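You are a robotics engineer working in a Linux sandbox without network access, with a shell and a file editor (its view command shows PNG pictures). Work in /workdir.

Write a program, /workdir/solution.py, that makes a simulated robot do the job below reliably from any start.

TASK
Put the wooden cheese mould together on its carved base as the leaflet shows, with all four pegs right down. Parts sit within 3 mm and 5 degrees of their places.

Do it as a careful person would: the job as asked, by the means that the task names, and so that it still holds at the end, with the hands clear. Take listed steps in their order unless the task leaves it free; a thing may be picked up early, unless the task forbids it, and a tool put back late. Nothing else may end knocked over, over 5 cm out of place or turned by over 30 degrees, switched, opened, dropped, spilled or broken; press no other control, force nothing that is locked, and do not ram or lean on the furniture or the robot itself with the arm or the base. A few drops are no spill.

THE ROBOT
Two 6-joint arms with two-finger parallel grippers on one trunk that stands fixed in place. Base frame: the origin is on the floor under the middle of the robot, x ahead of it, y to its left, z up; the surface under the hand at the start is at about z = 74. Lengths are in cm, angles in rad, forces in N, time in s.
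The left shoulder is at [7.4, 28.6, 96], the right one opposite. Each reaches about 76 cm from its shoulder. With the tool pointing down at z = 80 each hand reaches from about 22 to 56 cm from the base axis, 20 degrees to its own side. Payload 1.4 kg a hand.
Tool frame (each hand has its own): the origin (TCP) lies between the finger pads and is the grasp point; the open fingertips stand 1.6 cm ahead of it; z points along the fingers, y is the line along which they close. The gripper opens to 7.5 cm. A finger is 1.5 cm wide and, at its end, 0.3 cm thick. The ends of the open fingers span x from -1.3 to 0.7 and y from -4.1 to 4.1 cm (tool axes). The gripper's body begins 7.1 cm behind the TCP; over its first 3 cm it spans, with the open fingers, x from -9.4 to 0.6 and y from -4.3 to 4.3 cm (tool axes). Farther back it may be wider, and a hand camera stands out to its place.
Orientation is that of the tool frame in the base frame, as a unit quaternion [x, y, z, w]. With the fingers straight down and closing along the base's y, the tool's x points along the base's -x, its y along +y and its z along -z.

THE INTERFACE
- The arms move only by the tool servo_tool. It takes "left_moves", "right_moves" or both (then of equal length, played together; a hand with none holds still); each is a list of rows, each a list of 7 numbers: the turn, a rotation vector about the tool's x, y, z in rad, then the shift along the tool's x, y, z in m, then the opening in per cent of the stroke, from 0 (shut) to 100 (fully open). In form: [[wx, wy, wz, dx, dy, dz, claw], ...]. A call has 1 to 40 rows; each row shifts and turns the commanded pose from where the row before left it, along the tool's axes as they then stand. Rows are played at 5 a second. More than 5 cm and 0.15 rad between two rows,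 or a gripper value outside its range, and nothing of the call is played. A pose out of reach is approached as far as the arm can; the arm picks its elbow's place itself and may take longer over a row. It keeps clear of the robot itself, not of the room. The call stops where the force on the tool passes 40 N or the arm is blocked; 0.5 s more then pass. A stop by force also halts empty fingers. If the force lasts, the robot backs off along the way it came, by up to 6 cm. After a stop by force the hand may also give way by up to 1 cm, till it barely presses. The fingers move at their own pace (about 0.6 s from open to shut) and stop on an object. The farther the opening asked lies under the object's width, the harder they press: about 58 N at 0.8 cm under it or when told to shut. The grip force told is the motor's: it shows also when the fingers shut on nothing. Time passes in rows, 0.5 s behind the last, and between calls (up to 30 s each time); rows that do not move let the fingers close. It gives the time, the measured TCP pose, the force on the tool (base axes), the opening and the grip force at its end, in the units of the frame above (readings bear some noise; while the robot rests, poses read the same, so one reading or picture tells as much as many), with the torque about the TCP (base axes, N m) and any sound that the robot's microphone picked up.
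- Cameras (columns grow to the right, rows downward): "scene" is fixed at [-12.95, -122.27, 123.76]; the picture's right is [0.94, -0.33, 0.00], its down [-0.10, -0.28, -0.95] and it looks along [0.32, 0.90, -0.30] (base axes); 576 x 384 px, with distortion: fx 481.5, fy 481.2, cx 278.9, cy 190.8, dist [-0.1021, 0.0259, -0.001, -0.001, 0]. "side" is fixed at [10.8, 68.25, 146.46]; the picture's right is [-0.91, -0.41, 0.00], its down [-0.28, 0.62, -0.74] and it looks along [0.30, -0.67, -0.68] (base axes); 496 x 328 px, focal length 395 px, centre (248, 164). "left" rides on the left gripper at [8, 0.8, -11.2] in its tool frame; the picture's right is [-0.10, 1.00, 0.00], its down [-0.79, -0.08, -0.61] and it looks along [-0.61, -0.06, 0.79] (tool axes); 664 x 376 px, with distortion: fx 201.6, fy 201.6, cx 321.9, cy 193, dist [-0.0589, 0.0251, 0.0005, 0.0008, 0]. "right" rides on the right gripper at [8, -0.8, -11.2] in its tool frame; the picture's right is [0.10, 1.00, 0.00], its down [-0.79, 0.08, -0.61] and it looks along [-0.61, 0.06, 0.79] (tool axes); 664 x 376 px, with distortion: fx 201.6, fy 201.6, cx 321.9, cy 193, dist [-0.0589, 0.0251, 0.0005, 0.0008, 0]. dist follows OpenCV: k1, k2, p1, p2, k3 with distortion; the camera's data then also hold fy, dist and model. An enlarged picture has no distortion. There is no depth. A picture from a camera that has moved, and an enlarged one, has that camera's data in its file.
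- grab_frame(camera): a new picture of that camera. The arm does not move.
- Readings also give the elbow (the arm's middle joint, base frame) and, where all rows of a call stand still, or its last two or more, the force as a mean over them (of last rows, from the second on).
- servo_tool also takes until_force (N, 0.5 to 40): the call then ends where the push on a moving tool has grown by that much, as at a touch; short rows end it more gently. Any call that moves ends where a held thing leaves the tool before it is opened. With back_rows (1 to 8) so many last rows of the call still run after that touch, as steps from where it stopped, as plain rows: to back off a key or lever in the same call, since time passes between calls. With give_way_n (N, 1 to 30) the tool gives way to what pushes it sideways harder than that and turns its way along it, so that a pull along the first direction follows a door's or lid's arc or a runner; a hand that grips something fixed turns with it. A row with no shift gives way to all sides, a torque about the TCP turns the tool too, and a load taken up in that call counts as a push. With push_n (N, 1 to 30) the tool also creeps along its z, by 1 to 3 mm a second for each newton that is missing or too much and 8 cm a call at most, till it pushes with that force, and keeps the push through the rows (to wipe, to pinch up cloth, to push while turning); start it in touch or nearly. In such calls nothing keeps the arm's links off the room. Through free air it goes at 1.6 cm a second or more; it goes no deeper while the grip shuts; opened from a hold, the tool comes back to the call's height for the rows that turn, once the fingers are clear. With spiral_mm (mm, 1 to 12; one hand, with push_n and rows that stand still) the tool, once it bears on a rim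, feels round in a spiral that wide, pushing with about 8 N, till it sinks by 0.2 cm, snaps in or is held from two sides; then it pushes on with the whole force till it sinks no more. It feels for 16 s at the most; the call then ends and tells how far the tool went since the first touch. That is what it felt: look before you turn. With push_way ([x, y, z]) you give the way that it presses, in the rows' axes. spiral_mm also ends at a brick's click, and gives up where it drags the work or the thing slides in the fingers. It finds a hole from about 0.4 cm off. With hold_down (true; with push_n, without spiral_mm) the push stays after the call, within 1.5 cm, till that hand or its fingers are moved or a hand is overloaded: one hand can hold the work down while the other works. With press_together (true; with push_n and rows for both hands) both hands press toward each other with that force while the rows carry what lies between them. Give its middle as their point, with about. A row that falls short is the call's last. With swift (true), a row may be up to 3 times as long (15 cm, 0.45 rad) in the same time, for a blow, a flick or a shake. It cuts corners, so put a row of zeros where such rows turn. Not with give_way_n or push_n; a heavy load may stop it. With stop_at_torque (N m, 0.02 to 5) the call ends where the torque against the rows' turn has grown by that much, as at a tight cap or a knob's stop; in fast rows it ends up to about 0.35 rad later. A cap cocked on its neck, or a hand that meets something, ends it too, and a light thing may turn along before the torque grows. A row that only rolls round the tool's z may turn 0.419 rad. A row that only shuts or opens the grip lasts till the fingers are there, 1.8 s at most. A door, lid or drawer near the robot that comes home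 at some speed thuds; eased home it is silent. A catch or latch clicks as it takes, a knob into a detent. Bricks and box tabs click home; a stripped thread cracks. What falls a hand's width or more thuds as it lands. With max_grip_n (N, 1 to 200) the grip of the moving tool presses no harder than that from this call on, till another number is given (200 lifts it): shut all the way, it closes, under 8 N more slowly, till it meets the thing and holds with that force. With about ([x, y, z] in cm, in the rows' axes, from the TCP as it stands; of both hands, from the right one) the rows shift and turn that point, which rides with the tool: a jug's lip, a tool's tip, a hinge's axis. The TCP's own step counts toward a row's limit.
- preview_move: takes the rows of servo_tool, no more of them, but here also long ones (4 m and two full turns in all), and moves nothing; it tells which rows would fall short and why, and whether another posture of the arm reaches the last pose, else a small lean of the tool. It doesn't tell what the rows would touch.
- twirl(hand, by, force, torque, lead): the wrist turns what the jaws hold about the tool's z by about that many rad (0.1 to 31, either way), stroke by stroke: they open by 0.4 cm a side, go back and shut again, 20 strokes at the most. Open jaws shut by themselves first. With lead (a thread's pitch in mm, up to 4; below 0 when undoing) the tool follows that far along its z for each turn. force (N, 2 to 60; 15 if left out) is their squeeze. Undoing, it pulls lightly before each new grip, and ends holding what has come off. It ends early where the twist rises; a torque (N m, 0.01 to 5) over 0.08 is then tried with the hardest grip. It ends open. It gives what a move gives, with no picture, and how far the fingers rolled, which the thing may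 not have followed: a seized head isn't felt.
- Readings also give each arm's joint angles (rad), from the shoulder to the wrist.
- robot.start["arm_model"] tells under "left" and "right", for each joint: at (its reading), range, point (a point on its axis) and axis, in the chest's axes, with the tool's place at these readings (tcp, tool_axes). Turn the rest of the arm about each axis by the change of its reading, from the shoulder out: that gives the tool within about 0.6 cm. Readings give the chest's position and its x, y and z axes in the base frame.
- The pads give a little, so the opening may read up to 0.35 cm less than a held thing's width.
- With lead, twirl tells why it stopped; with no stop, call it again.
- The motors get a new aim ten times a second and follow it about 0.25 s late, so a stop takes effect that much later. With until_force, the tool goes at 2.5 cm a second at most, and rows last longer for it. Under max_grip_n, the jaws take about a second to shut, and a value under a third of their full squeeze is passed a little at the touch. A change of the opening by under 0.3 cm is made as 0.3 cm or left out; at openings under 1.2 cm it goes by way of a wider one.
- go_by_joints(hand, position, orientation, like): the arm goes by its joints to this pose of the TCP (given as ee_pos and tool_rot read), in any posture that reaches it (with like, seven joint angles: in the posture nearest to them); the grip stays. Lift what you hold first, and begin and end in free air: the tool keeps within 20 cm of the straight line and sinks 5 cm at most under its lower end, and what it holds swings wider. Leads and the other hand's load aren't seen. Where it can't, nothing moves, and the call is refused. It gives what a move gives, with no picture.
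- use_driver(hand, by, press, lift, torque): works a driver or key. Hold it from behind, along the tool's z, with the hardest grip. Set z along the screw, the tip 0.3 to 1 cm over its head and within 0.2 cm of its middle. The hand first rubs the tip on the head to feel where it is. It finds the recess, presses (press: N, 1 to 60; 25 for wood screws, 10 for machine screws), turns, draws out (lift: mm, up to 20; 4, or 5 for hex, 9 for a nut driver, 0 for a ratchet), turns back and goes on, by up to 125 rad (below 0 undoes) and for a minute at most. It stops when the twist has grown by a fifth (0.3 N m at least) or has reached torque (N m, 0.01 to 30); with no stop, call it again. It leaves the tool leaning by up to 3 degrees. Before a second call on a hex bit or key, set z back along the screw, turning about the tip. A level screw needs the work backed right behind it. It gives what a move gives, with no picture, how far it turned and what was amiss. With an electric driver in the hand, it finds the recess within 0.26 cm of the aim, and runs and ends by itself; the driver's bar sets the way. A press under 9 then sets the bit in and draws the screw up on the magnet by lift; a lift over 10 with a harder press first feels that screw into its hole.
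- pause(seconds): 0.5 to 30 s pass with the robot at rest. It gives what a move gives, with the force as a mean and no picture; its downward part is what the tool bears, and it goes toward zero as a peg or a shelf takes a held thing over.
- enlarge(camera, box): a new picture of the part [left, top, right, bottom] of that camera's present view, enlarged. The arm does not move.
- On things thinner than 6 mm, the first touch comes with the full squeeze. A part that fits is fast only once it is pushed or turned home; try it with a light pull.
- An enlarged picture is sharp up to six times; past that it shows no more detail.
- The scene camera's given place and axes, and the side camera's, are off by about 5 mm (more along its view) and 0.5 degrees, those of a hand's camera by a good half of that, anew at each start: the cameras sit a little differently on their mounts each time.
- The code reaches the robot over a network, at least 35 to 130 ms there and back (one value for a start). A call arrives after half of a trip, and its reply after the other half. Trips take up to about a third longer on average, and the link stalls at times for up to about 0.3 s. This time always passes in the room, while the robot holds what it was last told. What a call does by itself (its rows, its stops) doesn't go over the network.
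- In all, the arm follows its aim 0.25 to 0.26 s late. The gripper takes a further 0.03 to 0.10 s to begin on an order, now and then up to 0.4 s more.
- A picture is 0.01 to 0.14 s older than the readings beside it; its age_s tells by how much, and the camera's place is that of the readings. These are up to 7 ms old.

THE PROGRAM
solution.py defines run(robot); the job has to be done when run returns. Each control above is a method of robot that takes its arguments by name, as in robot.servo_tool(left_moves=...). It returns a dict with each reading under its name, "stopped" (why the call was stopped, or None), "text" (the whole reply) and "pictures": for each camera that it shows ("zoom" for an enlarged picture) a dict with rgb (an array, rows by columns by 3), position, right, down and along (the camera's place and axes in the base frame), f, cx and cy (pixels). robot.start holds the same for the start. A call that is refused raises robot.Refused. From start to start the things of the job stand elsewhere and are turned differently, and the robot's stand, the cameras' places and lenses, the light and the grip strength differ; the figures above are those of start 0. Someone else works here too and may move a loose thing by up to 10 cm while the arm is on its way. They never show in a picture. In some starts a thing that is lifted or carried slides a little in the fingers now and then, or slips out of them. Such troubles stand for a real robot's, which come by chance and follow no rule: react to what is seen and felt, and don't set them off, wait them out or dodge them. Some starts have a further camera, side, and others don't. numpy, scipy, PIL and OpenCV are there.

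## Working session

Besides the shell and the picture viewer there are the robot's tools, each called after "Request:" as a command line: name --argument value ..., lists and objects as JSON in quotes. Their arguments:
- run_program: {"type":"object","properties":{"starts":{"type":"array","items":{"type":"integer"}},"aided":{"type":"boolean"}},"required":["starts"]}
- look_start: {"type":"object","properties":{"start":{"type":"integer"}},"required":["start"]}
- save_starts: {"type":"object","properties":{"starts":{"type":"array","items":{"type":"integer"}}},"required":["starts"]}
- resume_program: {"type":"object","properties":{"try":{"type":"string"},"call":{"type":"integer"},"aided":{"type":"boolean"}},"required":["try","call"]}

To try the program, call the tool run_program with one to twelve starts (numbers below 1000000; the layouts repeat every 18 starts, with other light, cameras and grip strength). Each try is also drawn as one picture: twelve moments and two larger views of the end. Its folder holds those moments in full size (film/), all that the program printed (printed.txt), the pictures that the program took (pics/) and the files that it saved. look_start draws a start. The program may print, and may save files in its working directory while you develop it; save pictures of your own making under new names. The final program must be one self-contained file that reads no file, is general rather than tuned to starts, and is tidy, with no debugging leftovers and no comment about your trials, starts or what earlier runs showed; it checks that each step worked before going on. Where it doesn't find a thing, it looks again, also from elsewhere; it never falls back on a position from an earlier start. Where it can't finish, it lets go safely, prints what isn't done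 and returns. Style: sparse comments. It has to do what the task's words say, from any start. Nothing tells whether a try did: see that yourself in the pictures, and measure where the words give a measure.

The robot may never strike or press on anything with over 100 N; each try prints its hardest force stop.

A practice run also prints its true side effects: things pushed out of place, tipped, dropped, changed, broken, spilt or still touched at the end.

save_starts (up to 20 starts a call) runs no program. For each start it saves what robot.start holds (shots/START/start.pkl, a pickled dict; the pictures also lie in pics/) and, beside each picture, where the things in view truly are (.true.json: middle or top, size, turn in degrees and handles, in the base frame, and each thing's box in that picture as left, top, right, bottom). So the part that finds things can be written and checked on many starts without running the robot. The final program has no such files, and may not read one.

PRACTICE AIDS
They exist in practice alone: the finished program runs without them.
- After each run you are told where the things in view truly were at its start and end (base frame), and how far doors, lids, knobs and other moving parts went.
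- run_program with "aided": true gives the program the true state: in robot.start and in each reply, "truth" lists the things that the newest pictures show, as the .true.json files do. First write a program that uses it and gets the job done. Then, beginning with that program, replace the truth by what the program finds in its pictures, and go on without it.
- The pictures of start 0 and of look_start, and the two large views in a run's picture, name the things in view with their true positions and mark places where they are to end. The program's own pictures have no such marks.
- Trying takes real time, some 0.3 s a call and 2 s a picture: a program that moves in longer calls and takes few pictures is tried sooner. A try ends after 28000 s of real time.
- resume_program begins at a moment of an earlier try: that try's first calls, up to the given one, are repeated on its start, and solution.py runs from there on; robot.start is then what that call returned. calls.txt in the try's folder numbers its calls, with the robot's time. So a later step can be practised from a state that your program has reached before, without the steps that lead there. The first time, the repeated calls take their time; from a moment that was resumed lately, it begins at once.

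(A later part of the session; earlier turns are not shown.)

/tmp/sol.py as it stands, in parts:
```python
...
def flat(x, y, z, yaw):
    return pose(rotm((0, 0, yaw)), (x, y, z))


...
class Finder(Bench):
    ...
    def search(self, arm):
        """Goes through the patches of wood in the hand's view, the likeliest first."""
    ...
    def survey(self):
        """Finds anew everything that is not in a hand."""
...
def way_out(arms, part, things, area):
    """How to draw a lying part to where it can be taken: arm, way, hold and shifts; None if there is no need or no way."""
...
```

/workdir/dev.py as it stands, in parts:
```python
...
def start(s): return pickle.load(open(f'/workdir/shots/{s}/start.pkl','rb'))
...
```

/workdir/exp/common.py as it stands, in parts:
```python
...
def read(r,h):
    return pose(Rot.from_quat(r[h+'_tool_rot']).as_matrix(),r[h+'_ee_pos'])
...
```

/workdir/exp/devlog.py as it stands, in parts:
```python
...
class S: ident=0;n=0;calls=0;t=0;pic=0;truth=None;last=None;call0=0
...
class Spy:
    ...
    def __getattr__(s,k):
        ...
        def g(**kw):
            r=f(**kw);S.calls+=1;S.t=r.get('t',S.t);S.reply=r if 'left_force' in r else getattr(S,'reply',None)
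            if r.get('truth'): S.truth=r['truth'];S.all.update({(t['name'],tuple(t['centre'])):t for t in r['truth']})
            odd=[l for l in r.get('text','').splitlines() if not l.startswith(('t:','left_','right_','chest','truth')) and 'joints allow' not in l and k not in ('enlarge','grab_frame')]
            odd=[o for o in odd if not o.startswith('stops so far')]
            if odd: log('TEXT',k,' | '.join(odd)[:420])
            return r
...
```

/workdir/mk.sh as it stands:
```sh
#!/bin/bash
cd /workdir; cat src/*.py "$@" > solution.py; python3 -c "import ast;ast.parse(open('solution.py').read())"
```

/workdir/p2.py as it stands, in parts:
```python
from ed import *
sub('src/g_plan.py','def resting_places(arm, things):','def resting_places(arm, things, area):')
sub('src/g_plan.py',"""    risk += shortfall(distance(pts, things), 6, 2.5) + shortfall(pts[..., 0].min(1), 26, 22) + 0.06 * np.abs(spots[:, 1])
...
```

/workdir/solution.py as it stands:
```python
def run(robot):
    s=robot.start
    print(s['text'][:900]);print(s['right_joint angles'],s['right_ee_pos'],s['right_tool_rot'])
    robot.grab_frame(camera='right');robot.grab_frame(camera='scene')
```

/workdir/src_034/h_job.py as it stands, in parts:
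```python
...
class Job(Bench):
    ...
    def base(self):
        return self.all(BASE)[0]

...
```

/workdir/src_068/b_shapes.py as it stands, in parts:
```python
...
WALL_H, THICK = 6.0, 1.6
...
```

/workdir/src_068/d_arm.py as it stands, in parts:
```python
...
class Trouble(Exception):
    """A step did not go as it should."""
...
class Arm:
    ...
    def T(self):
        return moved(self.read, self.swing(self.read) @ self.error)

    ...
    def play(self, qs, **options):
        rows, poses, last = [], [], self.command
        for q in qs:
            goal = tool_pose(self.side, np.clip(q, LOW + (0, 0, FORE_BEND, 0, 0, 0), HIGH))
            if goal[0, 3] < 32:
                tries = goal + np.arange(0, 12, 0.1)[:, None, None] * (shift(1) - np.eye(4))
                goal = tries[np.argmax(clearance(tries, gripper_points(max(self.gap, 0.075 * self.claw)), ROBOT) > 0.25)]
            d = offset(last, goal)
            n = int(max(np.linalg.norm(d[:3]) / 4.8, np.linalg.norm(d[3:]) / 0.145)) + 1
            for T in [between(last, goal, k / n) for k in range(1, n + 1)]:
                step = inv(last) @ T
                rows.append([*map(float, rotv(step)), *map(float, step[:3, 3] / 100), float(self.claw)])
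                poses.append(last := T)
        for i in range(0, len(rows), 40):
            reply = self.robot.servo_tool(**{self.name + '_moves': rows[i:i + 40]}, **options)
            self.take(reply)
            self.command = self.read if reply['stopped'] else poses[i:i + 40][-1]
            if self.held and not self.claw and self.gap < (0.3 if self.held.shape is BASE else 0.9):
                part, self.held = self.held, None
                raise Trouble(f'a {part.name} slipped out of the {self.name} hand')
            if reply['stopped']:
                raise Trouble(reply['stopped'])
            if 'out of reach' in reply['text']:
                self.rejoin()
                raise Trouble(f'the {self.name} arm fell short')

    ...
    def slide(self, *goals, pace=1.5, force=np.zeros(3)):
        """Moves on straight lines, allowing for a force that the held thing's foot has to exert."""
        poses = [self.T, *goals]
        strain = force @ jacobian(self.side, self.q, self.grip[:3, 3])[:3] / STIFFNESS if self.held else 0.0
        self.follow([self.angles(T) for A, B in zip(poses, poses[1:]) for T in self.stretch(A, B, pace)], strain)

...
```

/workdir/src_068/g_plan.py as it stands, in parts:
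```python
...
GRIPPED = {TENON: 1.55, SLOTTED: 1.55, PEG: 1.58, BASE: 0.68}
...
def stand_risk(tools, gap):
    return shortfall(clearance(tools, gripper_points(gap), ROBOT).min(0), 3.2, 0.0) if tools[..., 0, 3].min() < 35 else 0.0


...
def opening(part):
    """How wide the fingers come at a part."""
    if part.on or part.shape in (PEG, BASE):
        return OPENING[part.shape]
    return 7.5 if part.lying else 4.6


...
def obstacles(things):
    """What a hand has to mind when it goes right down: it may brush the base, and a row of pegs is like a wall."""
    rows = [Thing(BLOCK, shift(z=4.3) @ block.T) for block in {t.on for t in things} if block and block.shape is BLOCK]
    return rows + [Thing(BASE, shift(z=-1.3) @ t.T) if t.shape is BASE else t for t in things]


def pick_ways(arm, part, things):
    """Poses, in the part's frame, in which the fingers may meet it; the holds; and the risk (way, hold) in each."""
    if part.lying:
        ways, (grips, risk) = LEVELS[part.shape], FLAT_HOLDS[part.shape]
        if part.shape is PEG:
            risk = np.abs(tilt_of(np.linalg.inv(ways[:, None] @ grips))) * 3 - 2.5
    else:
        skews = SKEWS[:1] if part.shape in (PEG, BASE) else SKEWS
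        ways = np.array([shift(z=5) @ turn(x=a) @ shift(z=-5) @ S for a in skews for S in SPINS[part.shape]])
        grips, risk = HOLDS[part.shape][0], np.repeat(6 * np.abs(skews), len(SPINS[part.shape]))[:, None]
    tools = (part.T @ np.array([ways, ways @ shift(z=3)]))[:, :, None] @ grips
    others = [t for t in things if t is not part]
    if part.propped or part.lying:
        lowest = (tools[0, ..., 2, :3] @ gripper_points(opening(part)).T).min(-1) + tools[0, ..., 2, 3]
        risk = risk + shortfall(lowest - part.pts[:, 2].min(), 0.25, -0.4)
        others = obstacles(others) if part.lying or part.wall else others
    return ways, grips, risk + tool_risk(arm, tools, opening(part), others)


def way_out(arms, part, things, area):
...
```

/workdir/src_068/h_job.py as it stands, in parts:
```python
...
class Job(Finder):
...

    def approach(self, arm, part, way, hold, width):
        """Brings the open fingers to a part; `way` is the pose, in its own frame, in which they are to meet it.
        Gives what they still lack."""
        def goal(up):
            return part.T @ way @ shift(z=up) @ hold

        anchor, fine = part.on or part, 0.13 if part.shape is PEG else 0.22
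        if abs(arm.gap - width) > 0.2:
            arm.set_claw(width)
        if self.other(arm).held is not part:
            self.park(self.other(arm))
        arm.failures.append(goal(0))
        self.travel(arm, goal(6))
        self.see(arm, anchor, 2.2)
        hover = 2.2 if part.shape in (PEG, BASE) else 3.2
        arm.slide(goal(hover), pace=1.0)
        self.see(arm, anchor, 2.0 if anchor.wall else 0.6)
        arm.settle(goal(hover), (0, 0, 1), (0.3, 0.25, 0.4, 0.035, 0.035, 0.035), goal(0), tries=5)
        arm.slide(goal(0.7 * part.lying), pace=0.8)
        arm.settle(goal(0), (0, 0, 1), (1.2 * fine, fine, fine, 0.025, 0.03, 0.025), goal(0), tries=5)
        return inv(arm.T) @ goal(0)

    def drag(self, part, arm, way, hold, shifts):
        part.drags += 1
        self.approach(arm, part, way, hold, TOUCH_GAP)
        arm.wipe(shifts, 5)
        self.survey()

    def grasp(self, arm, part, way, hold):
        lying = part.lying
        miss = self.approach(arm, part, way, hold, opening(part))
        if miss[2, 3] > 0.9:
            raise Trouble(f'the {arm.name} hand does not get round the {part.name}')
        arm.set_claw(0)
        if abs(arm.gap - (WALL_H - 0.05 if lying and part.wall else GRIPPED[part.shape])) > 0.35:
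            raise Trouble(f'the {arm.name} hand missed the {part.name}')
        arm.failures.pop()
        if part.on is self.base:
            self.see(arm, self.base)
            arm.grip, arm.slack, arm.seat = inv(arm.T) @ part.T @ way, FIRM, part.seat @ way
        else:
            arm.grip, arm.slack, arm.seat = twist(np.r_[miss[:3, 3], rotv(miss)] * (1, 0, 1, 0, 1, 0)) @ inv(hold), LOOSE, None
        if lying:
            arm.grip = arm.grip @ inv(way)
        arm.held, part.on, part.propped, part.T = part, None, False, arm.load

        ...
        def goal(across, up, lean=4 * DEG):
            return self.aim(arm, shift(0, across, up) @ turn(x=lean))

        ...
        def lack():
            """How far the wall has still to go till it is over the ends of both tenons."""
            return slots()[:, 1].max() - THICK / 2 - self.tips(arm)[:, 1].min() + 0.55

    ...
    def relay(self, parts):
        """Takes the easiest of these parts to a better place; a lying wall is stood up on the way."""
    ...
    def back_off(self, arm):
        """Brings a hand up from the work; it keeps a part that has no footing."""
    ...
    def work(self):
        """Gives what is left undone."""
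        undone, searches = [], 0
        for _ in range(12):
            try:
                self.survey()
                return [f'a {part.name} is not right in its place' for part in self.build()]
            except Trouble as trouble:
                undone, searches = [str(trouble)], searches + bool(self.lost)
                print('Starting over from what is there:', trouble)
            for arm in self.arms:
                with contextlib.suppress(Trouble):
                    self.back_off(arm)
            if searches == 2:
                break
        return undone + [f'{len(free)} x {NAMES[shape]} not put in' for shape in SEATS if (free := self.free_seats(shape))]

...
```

```bash
cd /workdir && sed -i 's/ROBOT) > 0.25)\]/ROBOT) > 0.45)]/' src/d_arm.py && sed -i 's/        for _ in range(12):\n            try:/X/; /undone, searches = \[\], 0/{n;s/range(12)/range(20)/}' src/h_job.py && diff -r src src_068; cat exp/e12.py; cat > exp/e27.py <<'EOF'
def run(robot):
    spy=Spy(robot);job=S.job=Job(spy)
    fam=[f for f in job.lost if f[0].shape is TENON][0];job.lost.remove(fam);t=fam[0]
    job.base.T=flat(44,-3.1,74,127*DEG)
    t.on=job.base;t.seat=min(SEATS[TENON],key=lambda T:np.linalg.norm((job.base.T@T)[:2,3]-(48.7,.3)));t.T=job.base.T@t.seat
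    job.lost[0].append(t);job.area=np.array([17,-38,74.]),np.array([58,32,81.])
    for n in range(8):
        try:
            job.survey()
            lying=[t for t in job.things if t.lying and t.drags<3]
            if not lying: break
            if stuck:=[(t,*way) for t in lying if (way:=way_out(job.arms,t,job.things,job.area))]:
                print('drag');job.drag(*stuck[0])
            else:
                print('relay');job.relay(lying);break
        except Trouble as e:
            print(e)
            for arm in job.arms: job.back_off(arm)
EOF
./mk.sh exp/devlog.py exp/e27.py
```

```text
diff -r src/d_arm.py src_068/d_arm.py
73c73
<                 goal = tries[np.argmax(clearance(tries, gripper_points(max(self.gap, 0.075 * self.claw)), ROBOT) > 0.45)]
---
>                 goal = tries[np.argmax(clearance(tries, gripper_points(max(self.gap, 0.075 * self.claw)), ROBOT) > 0.25)]
diff -r src/h_job.py src_068/h_job.py
577c577
<         for _ in range(20):
---
>         for _ in range(12):
def run(robot):
    job=Job(Spy(robot))
    undone=job.work()
    job.clear()
    print(undone,S.notes,S.calls,verdict(job))
```

Request:
resume_program --try "068_start93" --call 103 --aided true

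```text
start 93: the program crashed; ended at 172 s after 0 calls; force stops 0; side effects: none; picture: runs/071_start93/film.png
truly, at the start (base frame, cm): carved mould base middle [44.2, -3.0, 75.0], turned 127.0 degrees; tenon wall middle [19.0, 22.0, 77.0], turned -92.0 degrees; slotted wall middle [26.9, 25.9, 77.0], turned 29.0 degrees; tenon wall middle [24.4, -29.3, 77.0], turned -89.0 degrees; slotted wall middle [42.1, -29.3, 77.0], turned 70.0 degrees; mould peg middle [22.8, -3.6, 78.0], turned -92.0 degrees; mould peg middle [22.7, -7.6, 78.0], turned -92.0 degrees; mould peg middle [22.6, -11.6, 78.0], turned -92.0 degrees; mould peg middle [22.5, -15.6, 78.0], turned -92.0 degrees; peg block middle [22.6, -9.6, 75.6], turned -92.0 degrees; leaflet middle [72.4, -15.8, 87.3], turned -93.0 degrees
truly, at the end (base frame, cm): carved mould base middle [44.0, -3.1, 75.0], turned 127.0 degrees; tenon wall middle [48.7, 0.3, 78.4], turned -53.0 degrees; slotted wall middle [26.9, 25.9, 77.0], turned 29.0 degrees; tenon wall middle [20.4, -29.6, 74.8], turned -74.0 degrees; slotted wall middle [42.1, -29.3, 77.0], turned 70.0 degrees; mould peg middle [22.8, -3.6, 78.0], turned -92.0 degrees; mould peg middle [22.7, -7.6, 78.0], turned -92.0 degrees; mould peg middle [22.6, -11.6, 78.0], turned -92.0 degrees; mould peg middle [22.5, -15.6, 78.0], turned -92.0 degrees; peg block middle [22.6, -9.6, 75.6], turned -92.0 degrees
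Traceback (most recent call last):
  File "solution.py", line 2180, in run
    spy=Spy(robot);job=S.job=Job(spy)
                             ~~~^^^^^
  File "solution.py", line 778, in __init__
    self.arms = [Arm(robot, 'left'), Arm(robot, 'right')]
                 ~~~^^^^^^^^^^^^^^^
  File "solution.py", line 569, in __init__
    self.lens = View(robot.start['pictures'][name])
                     ~~~~~~~~~~~~~~~~~~~~~~~^^^^^^
KeyError: 'left'
```

```bash
cd /workdir && diff -r src src_068 | grep -c '^<'; python3 - <<'EOF'
p='exp/e27.py';s=open(p).read()
if 'grab_frame' not in s:
    s=s.replace("    spy=Spy(robot);","    robot.start['pictures']={n:robot.grab_frame(camera=n)['pictures'][n] for n in ('left','right')}\n    spy=Spy(robot);")
    open(p,'w').write(s)
EOF
head -4 exp/e27.py; ./mk.sh exp/devlog.py exp/e27.py
```

```text
2
def run(robot):
    robot.start['pictures']={n:robot.grab_frame(camera=n)['pictures'][n] for n in ('left','right')}
    spy=Spy(robot);job=S.job=Job(spy)
    fam=[f for f in job.lost if f[0].shape is TENON][0];job.lost.remove(fam);t=fam[0]
```

Request:
resume_program --try "068_start93" --call 103 --aided true

```text
start 93: the program ran to its end; ended at 513 s after 209 calls; force stops 1, the hardest at 40 N; side effects: none; picture: runs/072_start93/film.png
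truly, at the start (base frame, cm): carved mould base middle [44.2, -3.0, 75.0], turned 127.0 degrees; tenon wall middle [19.0, 22.0, 77.0], turned -92.0 degrees; slotted wall middle [26.9, 25.9, 77.0], turned 29.0 degrees; tenon wall middle [24.4, -29.3, 77.0], turned -89.0 degrees; slotted wall middle [42.1, -29.3, 77.0], turned 70.0 degrees; mould peg middle [22.8, -3.6, 78.0], turned -92.0 degrees; mould peg middle [22.7, -7.6, 78.0], turned -92.0 degrees; mould peg middle [22.6, -11.6, 78.0], turned -92.0 degrees; mould peg middle [22.5, -15.6, 78.0], turned -92.0 degrees; peg block middle [22.6, -9.6, 75.6], turned -92.0 degrees; leaflet middle [72.4, -15.8, 87.3], turned -93.0 degrees
truly, at the end (base frame, cm): carved mould base middle [44.0, -3.1, 75.0], turned 127.0 degrees; tenon wall middle [48.7, 0.3, 78.4], turned -53.0 degrees; slotted wall middle [26.9, 25.9, 77.0], turned 29.0 degrees; tenon wall middle [34.2, 15.4, 77.0], turned 39.0 degrees; slotted wall middle [42.1, -29.3, 77.0], turned 70.0 degrees; mould peg middle [22.8, -3.6, 78.0], turned -92.0 degrees; mould peg middle [22.7, -7.6, 78.0], turned -92.0 degrees; mould peg middle [22.6, -11.6, 78.0], turned -92.0 degrees; mould peg middle [22.5, -15.6, 78.0], turned -92.0 degrees; peg block middle [22.6, -9.6, 75.6], turned -92.0 degrees
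relay
stopped in row 3 (right hand): the force on the tool passed its limit at 40 N (the readings are from after the stop); the commanded pose is now the measured one
relay
the right hand does not get round the tenon wall
relay
a tenon wall slipped out of the right hand
relay
```

```bash
cd /workdir && grep -n "TROUBLE\|>> relay\|>> grasp\|>> approach\|settle\|claw\|slide\|TEXT\|look right tenon" runs/072_start93/log.txt | sed -n 1,48p | cut -c1-165
```

```text
39:[30 214s] look right tenon wall 0.92 [ 23.71 -29.14 -70.67] err [-0.17] [-0.41 -1.70] f 653  
45:[30 214s] >> relay
48:[33 223s] look right tenon wall 0.96 [ 22.87 -28.45 -70.85] err [-0.17] [-0.41 -1.70] f 292  
49:[34 225s]    slide miss [-0.93  0.09  0.11] [-0.01 -0.71  0.51] F [0.5, 0.0, -1.2]
50:[35 225s] look right tenon wall 0.96 [ 22.89 -28.47 -70.60] err [-0.17] [-0.41 -1.70] f 281  
51:[40 232s]    settle False 5 [-0.61 -0.08  0.20] [-0.52 -1.70  0.37]
52:[41 234s]    slide miss [-0.71 -0.08  0.10] [-0.22 -1.21  0.16] F [0.3, -0.2, -1.0]
53:[42 235s] TEXT servo_tool stopped in row 3 (right hand): the force on the tool passed its limit at 40 N (the readings are from after the stop); the commanded pose
54:[42 235s] TROUBLE stopped in row 3 (right hand): the force on the tool passed its limit at 40 N (the readings are from after the stop); the commanded pose is now 
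57:[45 240s]    slide miss [-0.14  0.03 -0.05] [ 0.37  0.68 -0.03] F [-1.8, 0.6, 0.4]
91:[75 287s] look right tenon wall 0.91 [ 23.71 -29.08 -70.13] err [-0.15] [-0.38 -1.65] f 659  
97:[75 287s] >> relay
100:[78 295s] look right tenon wall 0.96 [ 22.89 -28.45 -70.06] err [-0.15] [-0.38 -1.65] f 316  
101:[79 298s]    slide miss [-1.16  0.07  0.13] [-0.06 -0.70 -1.10] F [1.2, 1.2, 0.0]
102:[80 298s] look right tenon wall 0.96 [ 23.06 -28.66 -70.55] err [-0.15] [-0.38 -1.65] f 297  
103:[85 305s]    settle False 5 [-1.15 -0.02 -0.06] [-0.06 -0.92 -0.84]
104:[86 307s]    slide miss [-1.00 -0.06 -0.53] [-0.28 -1.45 -0.71] F [2.2, -0.5, 9.5]
105:[91 314s]    settle False 5 [-0.95 -0.08 -1.16] [-1.49 -3.57 -0.57]
106:[91 314s] TROUBLE the right hand does not get round the tenon wall
109:[94 319s]    slide miss [-0.12 -0.01 -0.08] [ 0.24  0.61 -0.03] F [-1.5, 1.1, 0.3]
141:[124 366s] look right tenon wall 0.91 [ 23.75 -29.07 -70.28] err [-0.17] [-0.39 -1.73] f 659  
147:[124 366s] >> relay
150:[127 374s] look right tenon wall 0.96 [ 22.93 -28.37 -70.34] err [-0.17] [-0.39 -1.73] f 291  
151:[128 376s]    slide miss [-0.76  0.04  0.17] [-0.51 -1.05  0.29] F [1.1, 0.3, -0.9]
152:[129 376s] look right tenon wall 0.96 [ 22.99 -28.50 -70.43] err [-0.17] [-0.39 -1.73] f 279  
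153:[134 384s]    settle False 5 [-0.90  0.04 -0.22] [-0.19 -0.43  0.07]
154:[135 386s]    slide miss [-0.65 -0.10  0.11] [-0.57 -1.11  0.02] F [1.4, -0.5, -0.5]
155:[140 393s]    settle False 5 [-0.44 -0.12 -0.02] [-1.41 -2.07 -0.10]
156:[141 394s]    claw 0 5.99
157:[142 397s]    slide miss [-0.44  0.23 -0.07] [ 0.75  1.26 -0.10] F [-0.5, -0.4, -0.5]
159:[143 398s] TEXT servo_tool stopped in row 4 (right hand): the held thing left the tool; the commanded pose is now the measured one
160:[143 398s] TROUBLE a tenon wall slipped out of the right hand
163:[146 402s]    claw 1.6 1.6
164:[147 405s]    slide miss [-0.08  0.05 -0.17] [0.38 0.81 0.21] F [-0.1, 0.0, 0.2]
193:[176 448s] look right tenon wall 0.93 [ 25.76 -28.76 -57.14] err [-0.20] [-0.22 -1.69] f 563  
199:[176 448s] >> relay
202:[177 452s]    claw 7.5 7.5
203:[180 458s] look right tenon wall 0.97 [ 19.92 -31.54 122.71] err [-0.20] [-0.22 -1.69] f 289  
204:[181 460s]    slide miss [ 0.26 -0.16  0.20] [-0.51 -0.27 -0.20] F [-0.8, -0.3, -0.1]
205:[182 460s] look right tenon wall 0.96 [ 19.94 -31.61 122.73] err [-0.20] [-0.22 -1.69] f 272  
206:[183 462s]    slide miss [-0.06  0.00  0.17] [-0.37  0.09 -0.27] F [0.4, 0.0, -0.2]
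207:[184 464s]    settle True 1 [ 0.15 -0.07  0.07] [-0.75 -0.53 -0.11]
208:[185 465s]    claw 0 5.95
209:[186 468s]    slide miss [-0.38  0.16 -0.17] [0.58 1.34 0.03] F [0.9, 0.2, -0.3]
211:[189 475s]    claw 4.6 4.6
213:[193 483s]    slide miss [-0.00 -0.07  0.20] [-0.73  0.04 -0.45] F [-0.4, 0.4, 0.3]
215:[195 486s]    slide miss [ 0.13 -0.01  0.06] [-0.06 -0.09  0.17] F [-0.4, -0.1, 0.6]
216:[196 487s]    claw 0 1.56
```

```bash
cd /workdir && cp src_068/d_arm.py src/d_arm.py && python3 - <<'EOF'
def sub(p,a,b):
    s=open(p).read();assert s.count(a)==1,(a,s.count(a));open(p,'w').write(s.replace(a,b))
sub('src/g_plan.py',"""        others = obstacles(others) if part.lying or part.wall else others
""","""        others = obstacles(others) if part.lying or part.wall else others
    if part.lying and part.wall:
        risk = risk + stand_risk(tools, opening(part) + 3)
""")
h='src/h_job.py'
sub(h,'''    def approach(self, arm, part, way, hold, width):
        """Brings the open fingers to a part; `way` is the pose, in its own frame, in which they are to meet it.
        Gives what they still lack."""''','''    def approach(self, arm, part, way, hold, width, spare=2.0):
        """Brings the open fingers to a part; `way` is the pose, in its own frame, in which they are to meet it,
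        and `spare` how far they may be to one side. Gives what they still lack."""''')
sub(h,"""goal(0), tries=5)
        arm.slide(goal(0.7 * part.lying), pace=0.8)
""","""goal(0), tries=5)
        if abs((inv(arm.T) @ goal(hover))[1, 3]) > spare:
            raise Trouble(f'the {arm.name} hand does not get over the {part.name}')
        arm.slide(goal(0.7 * part.lying), pace=0.8)
""")
sub(h,"""        miss = self.approach(arm, part, way, hold, opening(part))
""","""        breadth = WALL_H - 0.05 if lying and part.wall else GRIPPED[part.shape]
        miss = self.approach(arm, part, way, hold, opening(part), 0.4 * (opening(part) - breadth))
""")
sub(h,"abs(arm.gap - (WALL_H - 0.05 if lying and part.wall else GRIPPED[part.shape])) > 0.35","abs(arm.gap - breadth) > 0.35")
EOF
./mk.sh exp/devlog.py exp/e27.py
# how often would the new guard have fired in earlier logged runs? (hover settles that did not converge)
cat runs/0[4-6]*/log.txt 2>/dev/null | grep -A1 "settle False 5" | grep -c "settle False 5"; grep -n "def lying" -A3 src/b_shapes.py
```

```text
189
134:    def lying(self):
135-        return self.T[2, 2] < 0.66 if self.propped else abs(self.T[2, 2]) < 0.45
136-
137-    @property
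```

Request:
resume_program --try "068_start93" --call 103 --aided true

```text
start 93: the program ran to its end; ended at 548 s after 203 calls; force stops 0; side effects: none; picture: runs/073_start93/film.png
truly, at the start (base frame, cm): carved mould base middle [44.2, -3.0, 75.0], turned 127.0 degrees; tenon wall middle [19.0, 22.0, 77.0], turned -92.0 degrees; slotted wall middle [26.9, 25.9, 77.0], turned 29.0 degrees; tenon wall middle [24.4, -29.3, 77.0], turned -89.0 degrees; slotted wall middle [42.1, -29.3, 77.0], turned 70.0 degrees; mould peg middle [22.8, -3.6, 78.0], turned -92.0 degrees; mould peg middle [22.7, -7.6, 78.0], turned -92.0 degrees; mould peg middle [22.6, -11.6, 78.0], turned -92.0 degrees; mould peg middle [22.5, -15.6, 78.0], turned -92.0 degrees; peg block middle [22.6, -9.6, 75.6], turned -92.0 degrees; leaflet middle [72.4, -15.8, 87.3], turned -93.0 degrees
truly, at the end (base frame, cm): carved mould base middle [44.0, -3.1, 75.0], turned 127.0 degrees; tenon wall middle [48.7, 0.3, 78.4], turned -53.0 degrees; slotted wall middle [26.9, 25.9, 77.0], turned 29.0 degrees; tenon wall middle [46.1, 18.0, 77.0], turned -61.0 degrees; slotted wall middle [42.1, -29.3, 77.0], turned 70.0 degrees; mould peg middle [22.8, -3.6, 78.0], turned -92.0 degrees; mould peg middle [22.7, -7.6, 78.0], turned -92.0 degrees; mould peg middle [22.6, -11.6, 78.0], turned -92.0 degrees; mould peg middle [22.5, -15.6, 78.0], turned -92.0 degrees; bilberry jar middle [79.0, 38.0, 79.2], turned -114.0 degrees; peg block middle [22.6, -9.6, 75.6], turned -92.0 degrees; cloudberry jar middle [78.0, 48.0, 79.2], turned -127.0 degrees
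drag
drag
relay
```

```bash
cd /workdir && python3 - <<'EOF'
import glob,re,numpy as np
rows=[]
for f in sorted(glob.glob('runs/0[4-6]*/log.txt')):
    L=[l for l in open(f) if re.search(r'settle|slide miss|claw|look ',l)]
    for i,l in enumerate(L):
        m=re.search(r'settle (True|False) \d+ \[([^\]]*)\]',l)
        if m and i and 'look' in L[i-1] and any('claw 0 ' in x for x in L[i+1:i+4]) and 'slide' in L[i+1]:
            v=np.array(m[2].split(),float);rows.append((np.hypot(*v[:2]),f[5:17],re.search(r'look \w+ ([a-z ]+)',L[i-1])[1]))
d=np.array([r[0] for r in rows]);print(len(d),np.percentile(d,[50,90,99]).round(2))
print([(round(a,2),b,c) for a,b,c in sorted(rows,reverse=True)[:12]])
EOF
./mk.sh && cp solution.py pure_074.py && rm -rf src_074 && cp -r src src_074 && awk 'length>130' solution.py | wc -l; wc -l solution.py
```

```text
261 [0.15 0.27 1.17]
[(np.float64(1.44), '043_start55/', 'tenon wall '), (np.float64(1.22), '043_start55/', 'tenon wall '), (np.float64(1.19), '043_start55/', 'tenon wall '), (np.float64(1.16), '043_start55/', 'tenon wall '), (np.float64(1.12), '043_start55/', 'tenon wall '), (np.float64(1.11), '043_start51/', 'tenon wall '), (np.float64(1.02), '043_start55/', 'tenon wall '), (np.float64(1.01), '043_start55/', 'tenon wall '), (np.float64(0.73), '043_start51/', 'tenon wall '), (np.float64(0.71), '043_start51/', 'tenon wall '), (np.float64(0.71), '043_start51/', 'tenon wall '), (np.float64(0.35), '053_start192', 'tenon wall ')]
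0
2027 solution.py
```

```bash
cd /workdir && for r in 043_start55 043_start51; do echo $r; grep "TROUBLE\|claw 7.5\|claw 4.6" runs/$r/log.txt | cut -c1-70 | head -12 | tr '\n' ';'; echo; done; python3 - <<'EOF'
import glob,re,numpy as np
rows=[]
for f in sorted(glob.glob('/workdir/runs/0[3-7]*/log.txt')):
    L=[l for l in open(f) if re.search(r'settle|slide miss|claw|look ',l)];w=None
    for i,l in enumerate(L):
        if (c:=re.search(r'claw ([\d.]+) ',l)): w=float(c[1])
        m=re.search(r'settle (True|False) \d+ \[([^\]]*)\]',l)
        if m and i and 'look' in L[i-1] and w in (4.6,2.9,2.0,3.2) and i+1<len(L) and 'slide' in L[i+1]:
            k=re.search(r'look \w+ ([a-z ]+) [\d.]+ \[ *([-\d.]+)',L[i-1])
            v=np.array(m[2].split(),float);rows.append((float(np.hypot(*v[:2]).round(2)),f[14:26],w,k and (k[1],k[2])))
for w in (4.6,2.9,2.0,3.2):
    r=sorted([x for x in rows if x[2]==w],key=lambda x:-x[0]);print(w,len(r),[(x[0],x[1],x[3] and x[3][1]) for x in r[:4]])
EOF
```

```text
043_start55
[120 200s] TROUBLE a tenon wall slipped out of the right hand;[167 280s] TROUBLE the right hand missed the tenon wall;[212 360s] TROUBLE the right hand missed the tenon wall;[260 444s] TROUBLE the right hand missed the tenon wall;[307 527s] TROUBLE the right hand missed the tenon wall;[354 614s] TROUBLE the right hand missed the tenon wall;[403 700s] TROUBLE the right hand missed the tenon wall;[450 788s] TROUBLE the right hand missed the tenon wall;[536 936s] TROUBLE the right hand missed the tenon wall;[636 1108s] TROUBLE the tenon wall is not where it was;[732 1277s] TROUBLE the tenon wall is not where it was;[829 1448s] TROUBLE the tenon wall is not where it was;
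043_start51
[38 59s] TROUBLE the left hand missed the tenon wall;[70 113s] TROUBLE the base is not where it was;[128 213s] TROUBLE the right hand missed the tenon wall;[168 279s] TROUBLE the right arm fell short;[204 344s] TROUBLE the right arm fell short;[253 425s] TROUBLE the right hand missed the tenon wall;[305 512s] TROUBLE the right hand missed the tenon wall;[375 628s] TROUBLE the right hand missed the tenon wall;[429 716s] TROUBLE the right hand missed the tenon wall;[469 789s] TROUBLE the left arm fell short;[519 875s] TROUBLE the right hand missed the tenon wall;[572 963s] TROUBLE the right hand missed the tenon wall;
4.6 97 [(0.35, '053_start192', '41.73'), (0.32, '051_start185', '50.17'), (0.29, '050_start103', '19.47'), (0.29, '050_start139', '19.48')]
2.9 154 [(0.69, '053_start190', '30.45'), (0.69, '053_start190', '29.65'), (0.66, '053_start190', '30.41'), (0.59, '053_start190', '30.09')]
2.0 10 [(0.33, '039_start37/', '55.35'), (0.27, '039_start46/', '58.77'), (0.24, '043_start55/', '55.35'), (0.22, '043_start51/', '49.43')]
3.2 134 [(6.09, '043_start48/', '39.35'), (5.36, '043_start48/', '36.03'), (1.44, '043_start55/', '52.15'), (1.22, '043_start55/', '51.46')]
```

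Request:
run_program --starts '[97,98,99,100,101,102,104,105,106,107,237,247]'

```text
start 97: the program ran to its end; ended at 848 s after 498 calls; force stops 0; side effects: none; picture: runs/074_start97/film.png
truly, at the start (base frame, cm): carved mould base middle [46.7, 3.7, 75.0], turned -170.0 degrees; tenon wall middle [32.6, 25.5, 77.0], turned -100.0 degrees; slotted wall middle [48.6, 30.5, 77.0], turned 163.0 degrees; tenon wall middle [31.6, -22.5, 77.0], turned -24.0 degrees; slotted wall middle [53.0, -20.9, 77.0], turned -142.0 degrees; mould peg middle [28.7, 9.8, 78.0], turned -94.0 degrees; mould peg middle [28.4, 5.8, 78.0], turned -94.0 degrees; mould peg middle [28.1, 1.9, 78.0], turned -94.0 degrees; mould peg middle [27.8, -2.1, 78.0], turned -94.0 degrees; peg block middle [28.3, 3.8, 75.6], turned -94.0 degrees
truly, at the end (base frame, cm): carved mould base middle [46.8, 3.5, 75.0], turned -170.0 degrees; tenon wall middle [45.7, 9.3, 78.4], turned -170.0 degrees; slotted wall middle [52.5, 4.5, 78.4], turned 10.0 degrees; tenon wall middle [47.7, -2.2, 78.4], turned 10.0 degrees; slotted wall middle [40.9, 2.6, 78.4], turned 10.0 degrees; mould peg middle [40.6, -3.4, 79.8], turned 56.0 degrees; mould peg middle [38.7, 8.0, 79.8], turned 39.0 degrees; mould peg middle [52.8, 10.5, 79.7], turned -51.0 degrees; mould peg middle [54.7, -1.0, 79.8], turned -170.0 degrees
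The mould is put together.

start 98: the program ran to its end; ended at 734 s after 449 calls; force stops 0; side effects: none; picture: runs/074_start98/film.png
truly, at the start (base frame, cm): carved mould base middle [37.5, 7.3, 75.0], turned -174.0 degrees; tenon wall middle [29.8, 34.5, 77.0], turned 104.0 degrees; slotted wall middle [23.0, 28.7, 77.0], turned -177.0 degrees; tenon wall middle [35.1, -12.0, 77.0], turned -2.0 degrees; slotted wall middle [27.0, -24.9, 77.0], turned 43.0 degrees; mould peg middle [18.8, 5.6, 78.0], turned -78.0 degrees; mould peg middle [19.6, 1.7, 78.0], turned -78.0 degrees; mould peg middle [20.5, -2.2, 78.0], turned -78.0 degrees; mould peg middle [21.4, -6.2, 78.0], turned -78.0 degrees; peg block middle [20.1, -0.3, 75.6], turned -78.0 degrees; leaflet middle [64.1, 1.9, 87.3], turned -86.0 degrees
truly, at the end (base frame, cm): carved mould base middle [37.5, 7.1, 75.0], turned -174.0 degrees; tenon wall middle [36.8, 12.9, 78.4], turned -173.0 degrees; slotted wall middle [43.3, 7.8, 78.4], turned -174.0 degrees; tenon wall middle [38.1, 1.3, 78.4], turned 6.0 degrees; slotted wall middle [31.7, 6.4, 78.4], turned -173.0 degrees; mould peg middle [45.3, 2.2, 79.8], turned 142.0 degrees; mould peg middle [43.9, 13.7, 79.8], turned 157.0 degrees; mould peg middle [31.0, 0.5, 79.8], turned -68.0 degrees; mould peg middle [29.7, 12.1, 79.8], turned -99.0 degrees
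Starting over from what is there: a peg jams in the block
The mould is put together.

start 99: the program ran to its end; ended at 770 s after 474 calls; force stops 0; side effects: none; picture: runs/074_start99/film.png
truly, at the start (base frame, cm): carved mould base middle [56.8, 7.3, 75.0], turned 16.0 degrees; tenon wall middle [40.5, 35.2, 77.0], turned -72.0 degrees; slotted wall middle [62.1, 35.8, 77.0], turned 48.0 degrees; tenon wall middle [40.4, -18.4, 77.0], turned 96.0 degrees; slotted wall middle [52.7, -17.7, 77.0], turned 19.0 degrees; mould peg middle [37.9, 18.9, 78.0], turned -89.0 degrees; mould peg middle [38.0, 14.9, 78.0], turned -89.0 degrees; mould peg middle [38.1, 10.9, 78.0], turned -89.0 degrees; mould peg middle [38.2, 6.9, 78.0], turned -89.0 degrees; peg block middle [38.0, 12.9, 75.6], turned -89.0 degrees
truly, at the end (base frame, cm): carved mould base middle [49.4, 0.5, 75.0], turned 63.0 degrees; tenon wall middle [44.3, 3.1, 78.4], turned 64.0 degrees; slotted wall middle [52.1, 5.8, 78.4], turned 64.0 degrees; tenon wall middle [54.7, -2.1, 78.4], turned 63.0 degrees; slotted wall middle [46.9, -4.7, 78.4], turned 63.0 degrees; mould peg middle [57.9, 4.3, 79.8], turned -27.0 degrees; mould peg middle [47.4, 9.5, 79.8], turned -132.0 degrees; mould peg middle [51.5, -8.5, 79.8], turned -27.0 degrees; mould peg middle [41.1, -3.3, 79.8], turned -71.0 degrees; peg block middle [38.3, 13.3, 75.6], turned -87.0 degrees
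The mould is put together.

start 100: the program ran to its end; ended at 989 s after 589 calls; force stops 0; side effects: none; picture: runs/074_start100/film.png
truly, at the start (base frame, cm): carved mould base middle [58.5, -2.3, 75.0], turned -111.0 degrees; tenon wall middle [41.7, 24.9, 77.0], turned -100.0 degrees; slotted wall middle [49.1, 35.7, 77.0], turned 162.0 degrees; tenon wall middle [42.7, -26.8, 77.0], turned 47.0 degrees; slotted wall middle [59.5, -29.0, 77.0], turned 29.0 degrees; mould peg middle [34.7, 9.6, 78.0], turned -86.0 degrees; mould peg middle [34.9, 5.6, 78.0], turned -86.0 degrees; mould peg middle [35.2, 1.6, 78.0], turned -86.0 degrees; mould peg middle [35.5, -2.4, 78.0], turned -86.0 degrees; peg block middle [35.1, 3.6, 75.6], turned -86.0 degrees
truly, at the end (base frame, cm): carved mould base middle [48.5, -2.4, 75.0], turned -100.0 degrees; tenon wall middle [42.8, -1.4, 78.4], turned 80.0 degrees; slotted wall middle [49.5, 3.4, 78.4], turned 81.0 degrees; tenon wall middle [54.2, -3.3, 78.4], turned 80.0 degrees; slotted wall middle [47.5, -8.2, 78.4], turned -99.0 degrees; mould peg middle [55.4, 3.7, 79.8], turned -40.0 degrees; mould peg middle [44.0, 5.6, 79.7], turned -144.0 degrees; mould peg middle [41.6, -8.5, 79.8], turned 50.0 degrees; mould peg middle [53.0, -10.4, 79.8], turned -10.0 degrees
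Starting over from what is there: a slotted wall slipped out of the right hand
The mould is put together.

start 101: the program ran to its end; ended at 728 s after 451 calls; force stops 0; side effects: none; picture: runs/074_start101/film.png
truly, at the start (base frame, cm): carved mould base middle [38.9, 9.6, 75.0], turned 169.0 degrees; tenon wall middle [25.4, 34.3, 77.0], turned 153.0 degrees; slotted wall middle [44.0, 35.3, 77.0], turned -125.0 degrees; tenon wall middle [21.1, -18.8, 77.0], turned 96.0 degrees; slotted wall middle [29.6, -15.9, 77.0], turned 170.0 degrees; mould peg middle [20.1, 15.6, 78.0], turned -88.0 degrees; mould peg middle [20.3, 11.6, 78.0], turned -88.0 degrees; mould peg middle [20.5, 7.6, 78.0], turned -88.0 degrees; mould peg middle [20.6, 3.6, 78.0], turned -88.0 degrees; peg block middle [20.4, 9.6, 75.6], turned -88.0 degrees; leaflet middle [67.1, 23.4, 87.3], turned -96.0 degrees
truly, at the end (base frame, cm): carved mould base middle [38.9, 9.4, 75.0], turned 169.0 degrees; tenon wall middle [40.0, 15.1, 78.4], turned 169.0 degrees; slotted wall middle [44.6, 8.3, 78.4], turned -11.0 degrees; tenon wall middle [37.7, 3.7, 78.4], turned -11.0 degrees; slotted wall middle [33.2, 10.5, 78.4], turned 169.0 degrees; mould peg middle [44.8, 2.4, 79.8], turned 124.0 degrees; mould peg middle [47.0, 13.8, 79.8], turned 138.0 degrees; mould peg middle [32.9, 16.5, 79.7], turned -101.0 degrees; mould peg middle [30.7, 5.1, 79.8], turned -88.0 degrees; peg block middle [20.4, 9.7, 75.6], turned -88.0 degrees
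The mould is put together.

start 102: the program ran to its end; ended at 816 s after 486 calls; force stops 0; side effects: none; picture: runs/074_start102/film.png
truly, at the start (base frame, cm): carved mould base middle [49.8, 0.0, 75.0], turned -86.0 degrees; tenon wall middle [41.7, 16.1, 77.0], turned -174.0 degrees; slotted wall middle [47.7, 26.7, 77.0], turned 56.0 degrees; tenon wall middle [44.3, -35.6, 77.0], turned -116.0 degrees; slotted wall middle [59.1, -19.7, 77.0], turned 55.0 degrees; mould peg middle [33.9, 8.5, 78.0], turned -87.0 degrees; mould peg middle [34.1, 4.5, 78.0], turned -87.0 degrees; mould peg middle [34.3, 0.5, 78.0], turned -87.0 degrees; mould peg middle [34.5, -3.5, 78.0], turned -87.0 degrees; peg block middle [34.2, 2.5, 75.6], turned -87.0 degrees; leaflet middle [72.6, 11.4, 87.3], turned -89.0 degrees
truly, at the end (base frame, cm): carved mould base middle [49.7, 0.1, 75.0], turned -86.0 degrees; tenon wall middle [55.5, 0.5, 78.4], turned -86.0 degrees; slotted wall middle [49.2, 5.9, 78.4], turned 95.0 degrees; tenon wall middle [43.9, -0.4, 78.4], turned -86.0 degrees; slotted wall middle [50.1, -5.7, 78.4], turned 95.0 degrees; mould peg middle [56.0, -6.6, 79.8], turned -39.0 degrees; mould peg middle [44.5, -7.5, 79.8], turned 64.0 degrees; mould peg middle [55.0, 7.7, 79.8], turned -25.0 degrees; mould peg middle [43.4, 6.7, 79.8], turned 139.0 degrees
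Starting over from what is there: a tenon wall slipped out of the left hand
The mould is put together.

start 104: the program ran to its end; ended at 711 s after 438 calls; force stops 0; side effects: none; picture: runs/074_start104/film.png
truly, at the start (base frame, cm): carved mould base middle [44.1, -2.2, 75.0], turned 32.0 degrees; tenon wall middle [23.9, 32.3, 77.0], turned 103.0 degrees; slotted wall middle [43.0, 33.0, 77.0], turned 135.0 degrees; tenon wall middle [30.0, -36.8, 77.0], turned 135.0 degrees; slotted wall middle [41.4, -22.8, 77.0], turned 67.0 degrees; mould peg middle [25.8, 8.4, 78.0], turned -91.0 degrees; mould peg middle [25.7, 4.4, 78.0], turned -91.0 degrees; mould peg middle [25.7, 0.4, 78.0], turned -91.0 degrees; mould peg middle [25.6, -3.6, 78.0], turned -91.0 degrees; peg block middle [25.7, 2.4, 75.6], turned -91.0 degrees; leaflet middle [71.3, 0.4, 87.3], turned -93.0 degrees
truly, at the end (base frame, cm): carved mould base middle [44.1, -2.2, 75.0], turned 32.0 degrees; tenon wall middle [41.1, 2.7, 78.4], turned -148.0 degrees; slotted wall middle [49.2, 0.9, 78.4], turned 33.0 degrees; tenon wall middle [47.3, -7.1, 78.4], turned -148.0 degrees; slotted wall middle [39.2, -5.3, 78.4], turned -148.0 degrees; mould peg middle [53.3, -3.3, 79.8], turned -58.0 degrees; mould peg middle [47.1, 6.5, 79.8], turned -133.0 degrees; mould peg middle [35.0, -1.1, 79.8], turned 32.0 degrees; mould peg middle [41.2, -10.9, 79.8], turned -13.0 degrees
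The mould is put together.

start 105: the program ran to its end; ended at 739 s after 463 calls; force stops 0; side effects: none; picture: runs/074_start105/film.png
truly, at the start (base frame, cm): carved mould base middle [47.6, 10.9, 75.0], turned -53.0 degrees; tenon wall middle [31.5, 36.2, 77.0], turned 139.0 degrees; slotted wall middle [43.7, 42.5, 77.0], turned -162.0 degrees; tenon wall middle [48.0, -12.7, 77.0], turned -142.0 degrees; slotted wall middle [35.0, -30.1, 77.0], turned 88.0 degrees; mould peg middle [26.7, 14.5, 78.0], turned -83.0 degrees; mould peg middle [27.2, 10.5, 78.0], turned -83.0 degrees; mould peg middle [27.7, 6.6, 78.0], turned -83.0 degrees; mould peg middle [28.2, 2.6, 78.0], turned -83.0 degrees; peg block middle [27.4, 8.6, 75.6], turned -83.0 degrees
truly, at the end (base frame, cm): carved mould base middle [47.5, 10.9, 75.0], turned -53.0 degrees; tenon wall middle [42.9, 7.4, 78.4], turned 127.0 degrees; slotted wall middle [44.0, 15.5, 78.4], turned -53.0 degrees; tenon wall middle [52.1, 14.4, 78.4], turned 127.0 degrees; slotted wall middle [51.0, 6.2, 78.4], turned 127.0 degrees; mould peg middle [47.2, 1.7, 79.8], turned -113.0 degrees; mould peg middle [47.8, 20.1, 79.7], turned -53.0 degrees; mould peg middle [56.5, 8.7, 79.8], turned -52.0 degrees; mould peg middle [38.6, 13.0, 79.8], turned -53.0 degrees; peg block middle [27.2, 8.3, 75.6], turned -82.0 degrees
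The mould is put together.

start 106: the program ran to its end; ended at 791 s after 488 calls; force stops 0; side effects: none; picture: runs/074_start106/film.png
truly, at the start (base frame, cm): carved mould base middle [42.4, 6.2, 75.0], turned -52.0 degrees; tenon wall middle [30.3, 30.5, 77.0], turned -167.0 degrees; slotted wall middle [49.8, 26.2, 77.0], turned 72.0 degrees; tenon wall middle [22.4, -9.4, 77.0], turned 82.0 degrees; slotted wall middle [37.4, -23.3, 77.0], turned 126.0 degrees; mould peg middle [22.4, 17.3, 78.0], turned -99.0 degrees; mould peg middle [21.8, 13.3, 78.0], turned -99.0 degrees; mould peg middle [21.2, 9.4, 78.0], turned -99.0 degrees; mould peg middle [20.6, 5.4, 78.0], turned -99.0 degrees; peg block middle [21.5, 11.4, 75.6], turned -99.0 degrees; leaflet middle [69.7, -2.5, 87.3], turned -90.0 degrees
truly, at the end (base frame, cm): carved mould base middle [42.3, 6.1, 75.0], turned -51.0 degrees; tenon wall middle [46.8, 9.8, 78.4], turned 129.0 degrees; slotted wall middle [38.6, 10.7, 78.4], turned 129.0 degrees; tenon wall middle [37.8, 2.4, 78.4], turned -51.0 degrees; slotted wall middle [46.0, 1.6, 78.4], turned 130.0 degrees; mould peg middle [51.3, 4.2, 79.8], turned -156.0 degrees; mould peg middle [42.3, 15.3, 79.8], turned -142.0 degrees; mould peg middle [42.2, -3.1, 79.8], turned 24.0 degrees; mould peg middle [33.3, 8.0, 79.8], turned -156.0 degrees; peg block middle [21.4, 11.3, 75.6], turned -99.0 degrees
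The mould is put together.

start 107: the program ran to its end; ended at 773 s after 467 calls; force stops 0; side effects: none; picture: runs/074_start107/film.png
truly, at the start (base frame, cm): carved mould base middle [48.4, -5.3, 75.0], turned -79.0 degrees; tenon wall middle [33.5, 13.5, 77.0], turned -16.0 degrees; slotted wall middle [43.6, 21.0, 77.0], turned -90.0 degrees; tenon wall middle [27.5, -36.2, 77.0], turned 96.0 degrees; slotted wall middle [53.3, -32.5, 77.0], turned -168.0 degrees; mould peg middle [28.3, -5.8, 78.0], turned -74.0 degrees; mould peg middle [29.4, -9.6, 78.0], turned -74.0 degrees; mould peg middle [30.5, -13.5, 78.0], turned -74.0 degrees; mould peg middle [31.5, -17.3, 78.0], turned -74.0 degrees; peg block middle [29.9, -11.6, 75.6], turned -74.0 degrees
truly, at the end (base frame, cm): carved mould base middle [48.0, -5.4, 75.0], turned -80.0 degrees; tenon wall middle [42.2, -6.4, 78.4], turned 100.0 degrees; slotted wall middle [46.9, 0.4, 78.4], turned -79.0 degrees; tenon wall middle [53.7, -4.3, 78.4], turned 100.0 degrees; slotted wall middle [49.0, -11.1, 78.4], turned -80.0 degrees; mould peg middle [43.5, -13.4, 79.8], turned 85.0 degrees; mould peg middle [54.9, -11.4, 79.7], turned 10.0 degrees; mould peg middle [41.0, 0.6, 79.8], turned -81.0 degrees; mould peg middle [52.5, 2.7, 79.8], turned -35.0 degrees; peg block middle [30.1, -11.3, 75.6], turned -74.0 degrees
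Starting over from what is there: a tenon wall slipped out of the right hand
The mould is put together.

start 237: the program ran to its end; ended at 751 s after 466 calls; force stops 0; side effects: none; picture: runs/074_start237/film.png
truly, at the start (base frame, cm): carved mould base middle [44.2, -3.0, 75.0], turned 127.0 degrees; tenon wall middle [19.0, 22.0, 77.0], turned -92.0 degrees; slotted wall middle [26.9, 25.9, 77.0], turned 29.0 degrees; tenon wall middle [24.4, -29.3, 77.0], turned -89.0 degrees; slotted wall middle [42.1, -29.3, 77.0], turned 70.0 degrees; mould peg middle [22.8, -3.6, 78.0], turned -92.0 degrees; mould peg middle [22.7, -7.6, 78.0], turned -92.0 degrees; mould peg middle [22.6, -11.6, 78.0], turned -92.0 degrees; mould peg middle [22.5, -15.6, 78.0], turned -92.0 degrees; peg block middle [22.6, -9.6, 75.6], turned -92.0 degrees; leaflet middle [72.4, -15.8, 87.3], turned -93.0 degrees
truly, at the end (base frame, cm): carved mould base middle [44.1, -3.0, 75.0], turned 127.0 degrees; tenon wall middle [48.7, 0.5, 78.4], turned -53.0 degrees; slotted wall middle [40.6, 1.7, 78.4], turned 127.0 degrees; tenon wall middle [39.4, -6.5, 78.4], turned 127.0 degrees; slotted wall middle [47.6, -7.7, 78.4], turned 127.0 degrees; mould peg middle [43.7, -12.2, 79.7], turned 84.0 degrees; mould peg middle [44.5, 6.2, 79.8], turned -143.0 degrees; mould peg middle [35.1, -0.8, 79.8], turned -112.0 degrees; mould peg middle [53.1, -5.3, 79.8], turned -158.0 degrees; peg block middle [22.6, -9.6, 75.6], turned -91.0 degrees
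The mould is put together.

start 247: the program ran to its end; ended at 713 s after 434 calls; force stops 0; side effects: none; picture: runs/074_start247/film.png
truly, at the start (base frame, cm): carved mould base middle [41.8, -1.0, 75.0], turned -79.0 degrees; tenon wall middle [19.6, 13.8, 77.0], turned 90.0 degrees; slotted wall middle [37.9, 21.8, 77.0], turned 132.0 degrees; tenon wall middle [31.9, -41.8, 77.0], turned -111.0 degrees; slotted wall middle [38.6, -21.1, 77.0], turned 70.0 degrees; mould peg middle [25.2, 13.5, 78.0], turned -91.0 degrees; mould peg middle [25.1, 9.5, 78.0], turned -91.0 degrees; mould peg middle [25.1, 5.5, 78.0], turned -91.0 degrees; mould peg middle [25.0, 1.5, 78.0], turned -91.0 degrees; peg block middle [25.1, 7.5, 75.6], turned -91.0 degrees; leaflet middle [69.4, 4.7, 87.3], turned -97.0 degrees
truly, at the end (base frame, cm): carved mould base middle [41.5, -1.0, 75.0], turned -78.0 degrees; tenon wall middle [47.2, 0.3, 78.4], turned 102.0 degrees; slotted wall middle [40.2, 4.7, 78.4], turned 102.0 degrees; tenon wall middle [35.8, -2.2, 78.4], turned -78.0 degrees; slotted wall middle [42.7, -6.7, 78.4], turned 102.0 degrees; mould peg middle [48.7, -6.8, 79.8], turned -76.0 degrees; mould peg middle [37.3, -9.1, 79.8], turned 42.0 degrees; mould peg middle [45.7, 7.3, 79.8], turned -63.0 degrees; mould peg middle [34.3, 4.8, 79.8], turned -77.0 degrees; peg block middle [24.9, 7.1, 75.6], turned -91.0 degrees
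The mould is put together.
```

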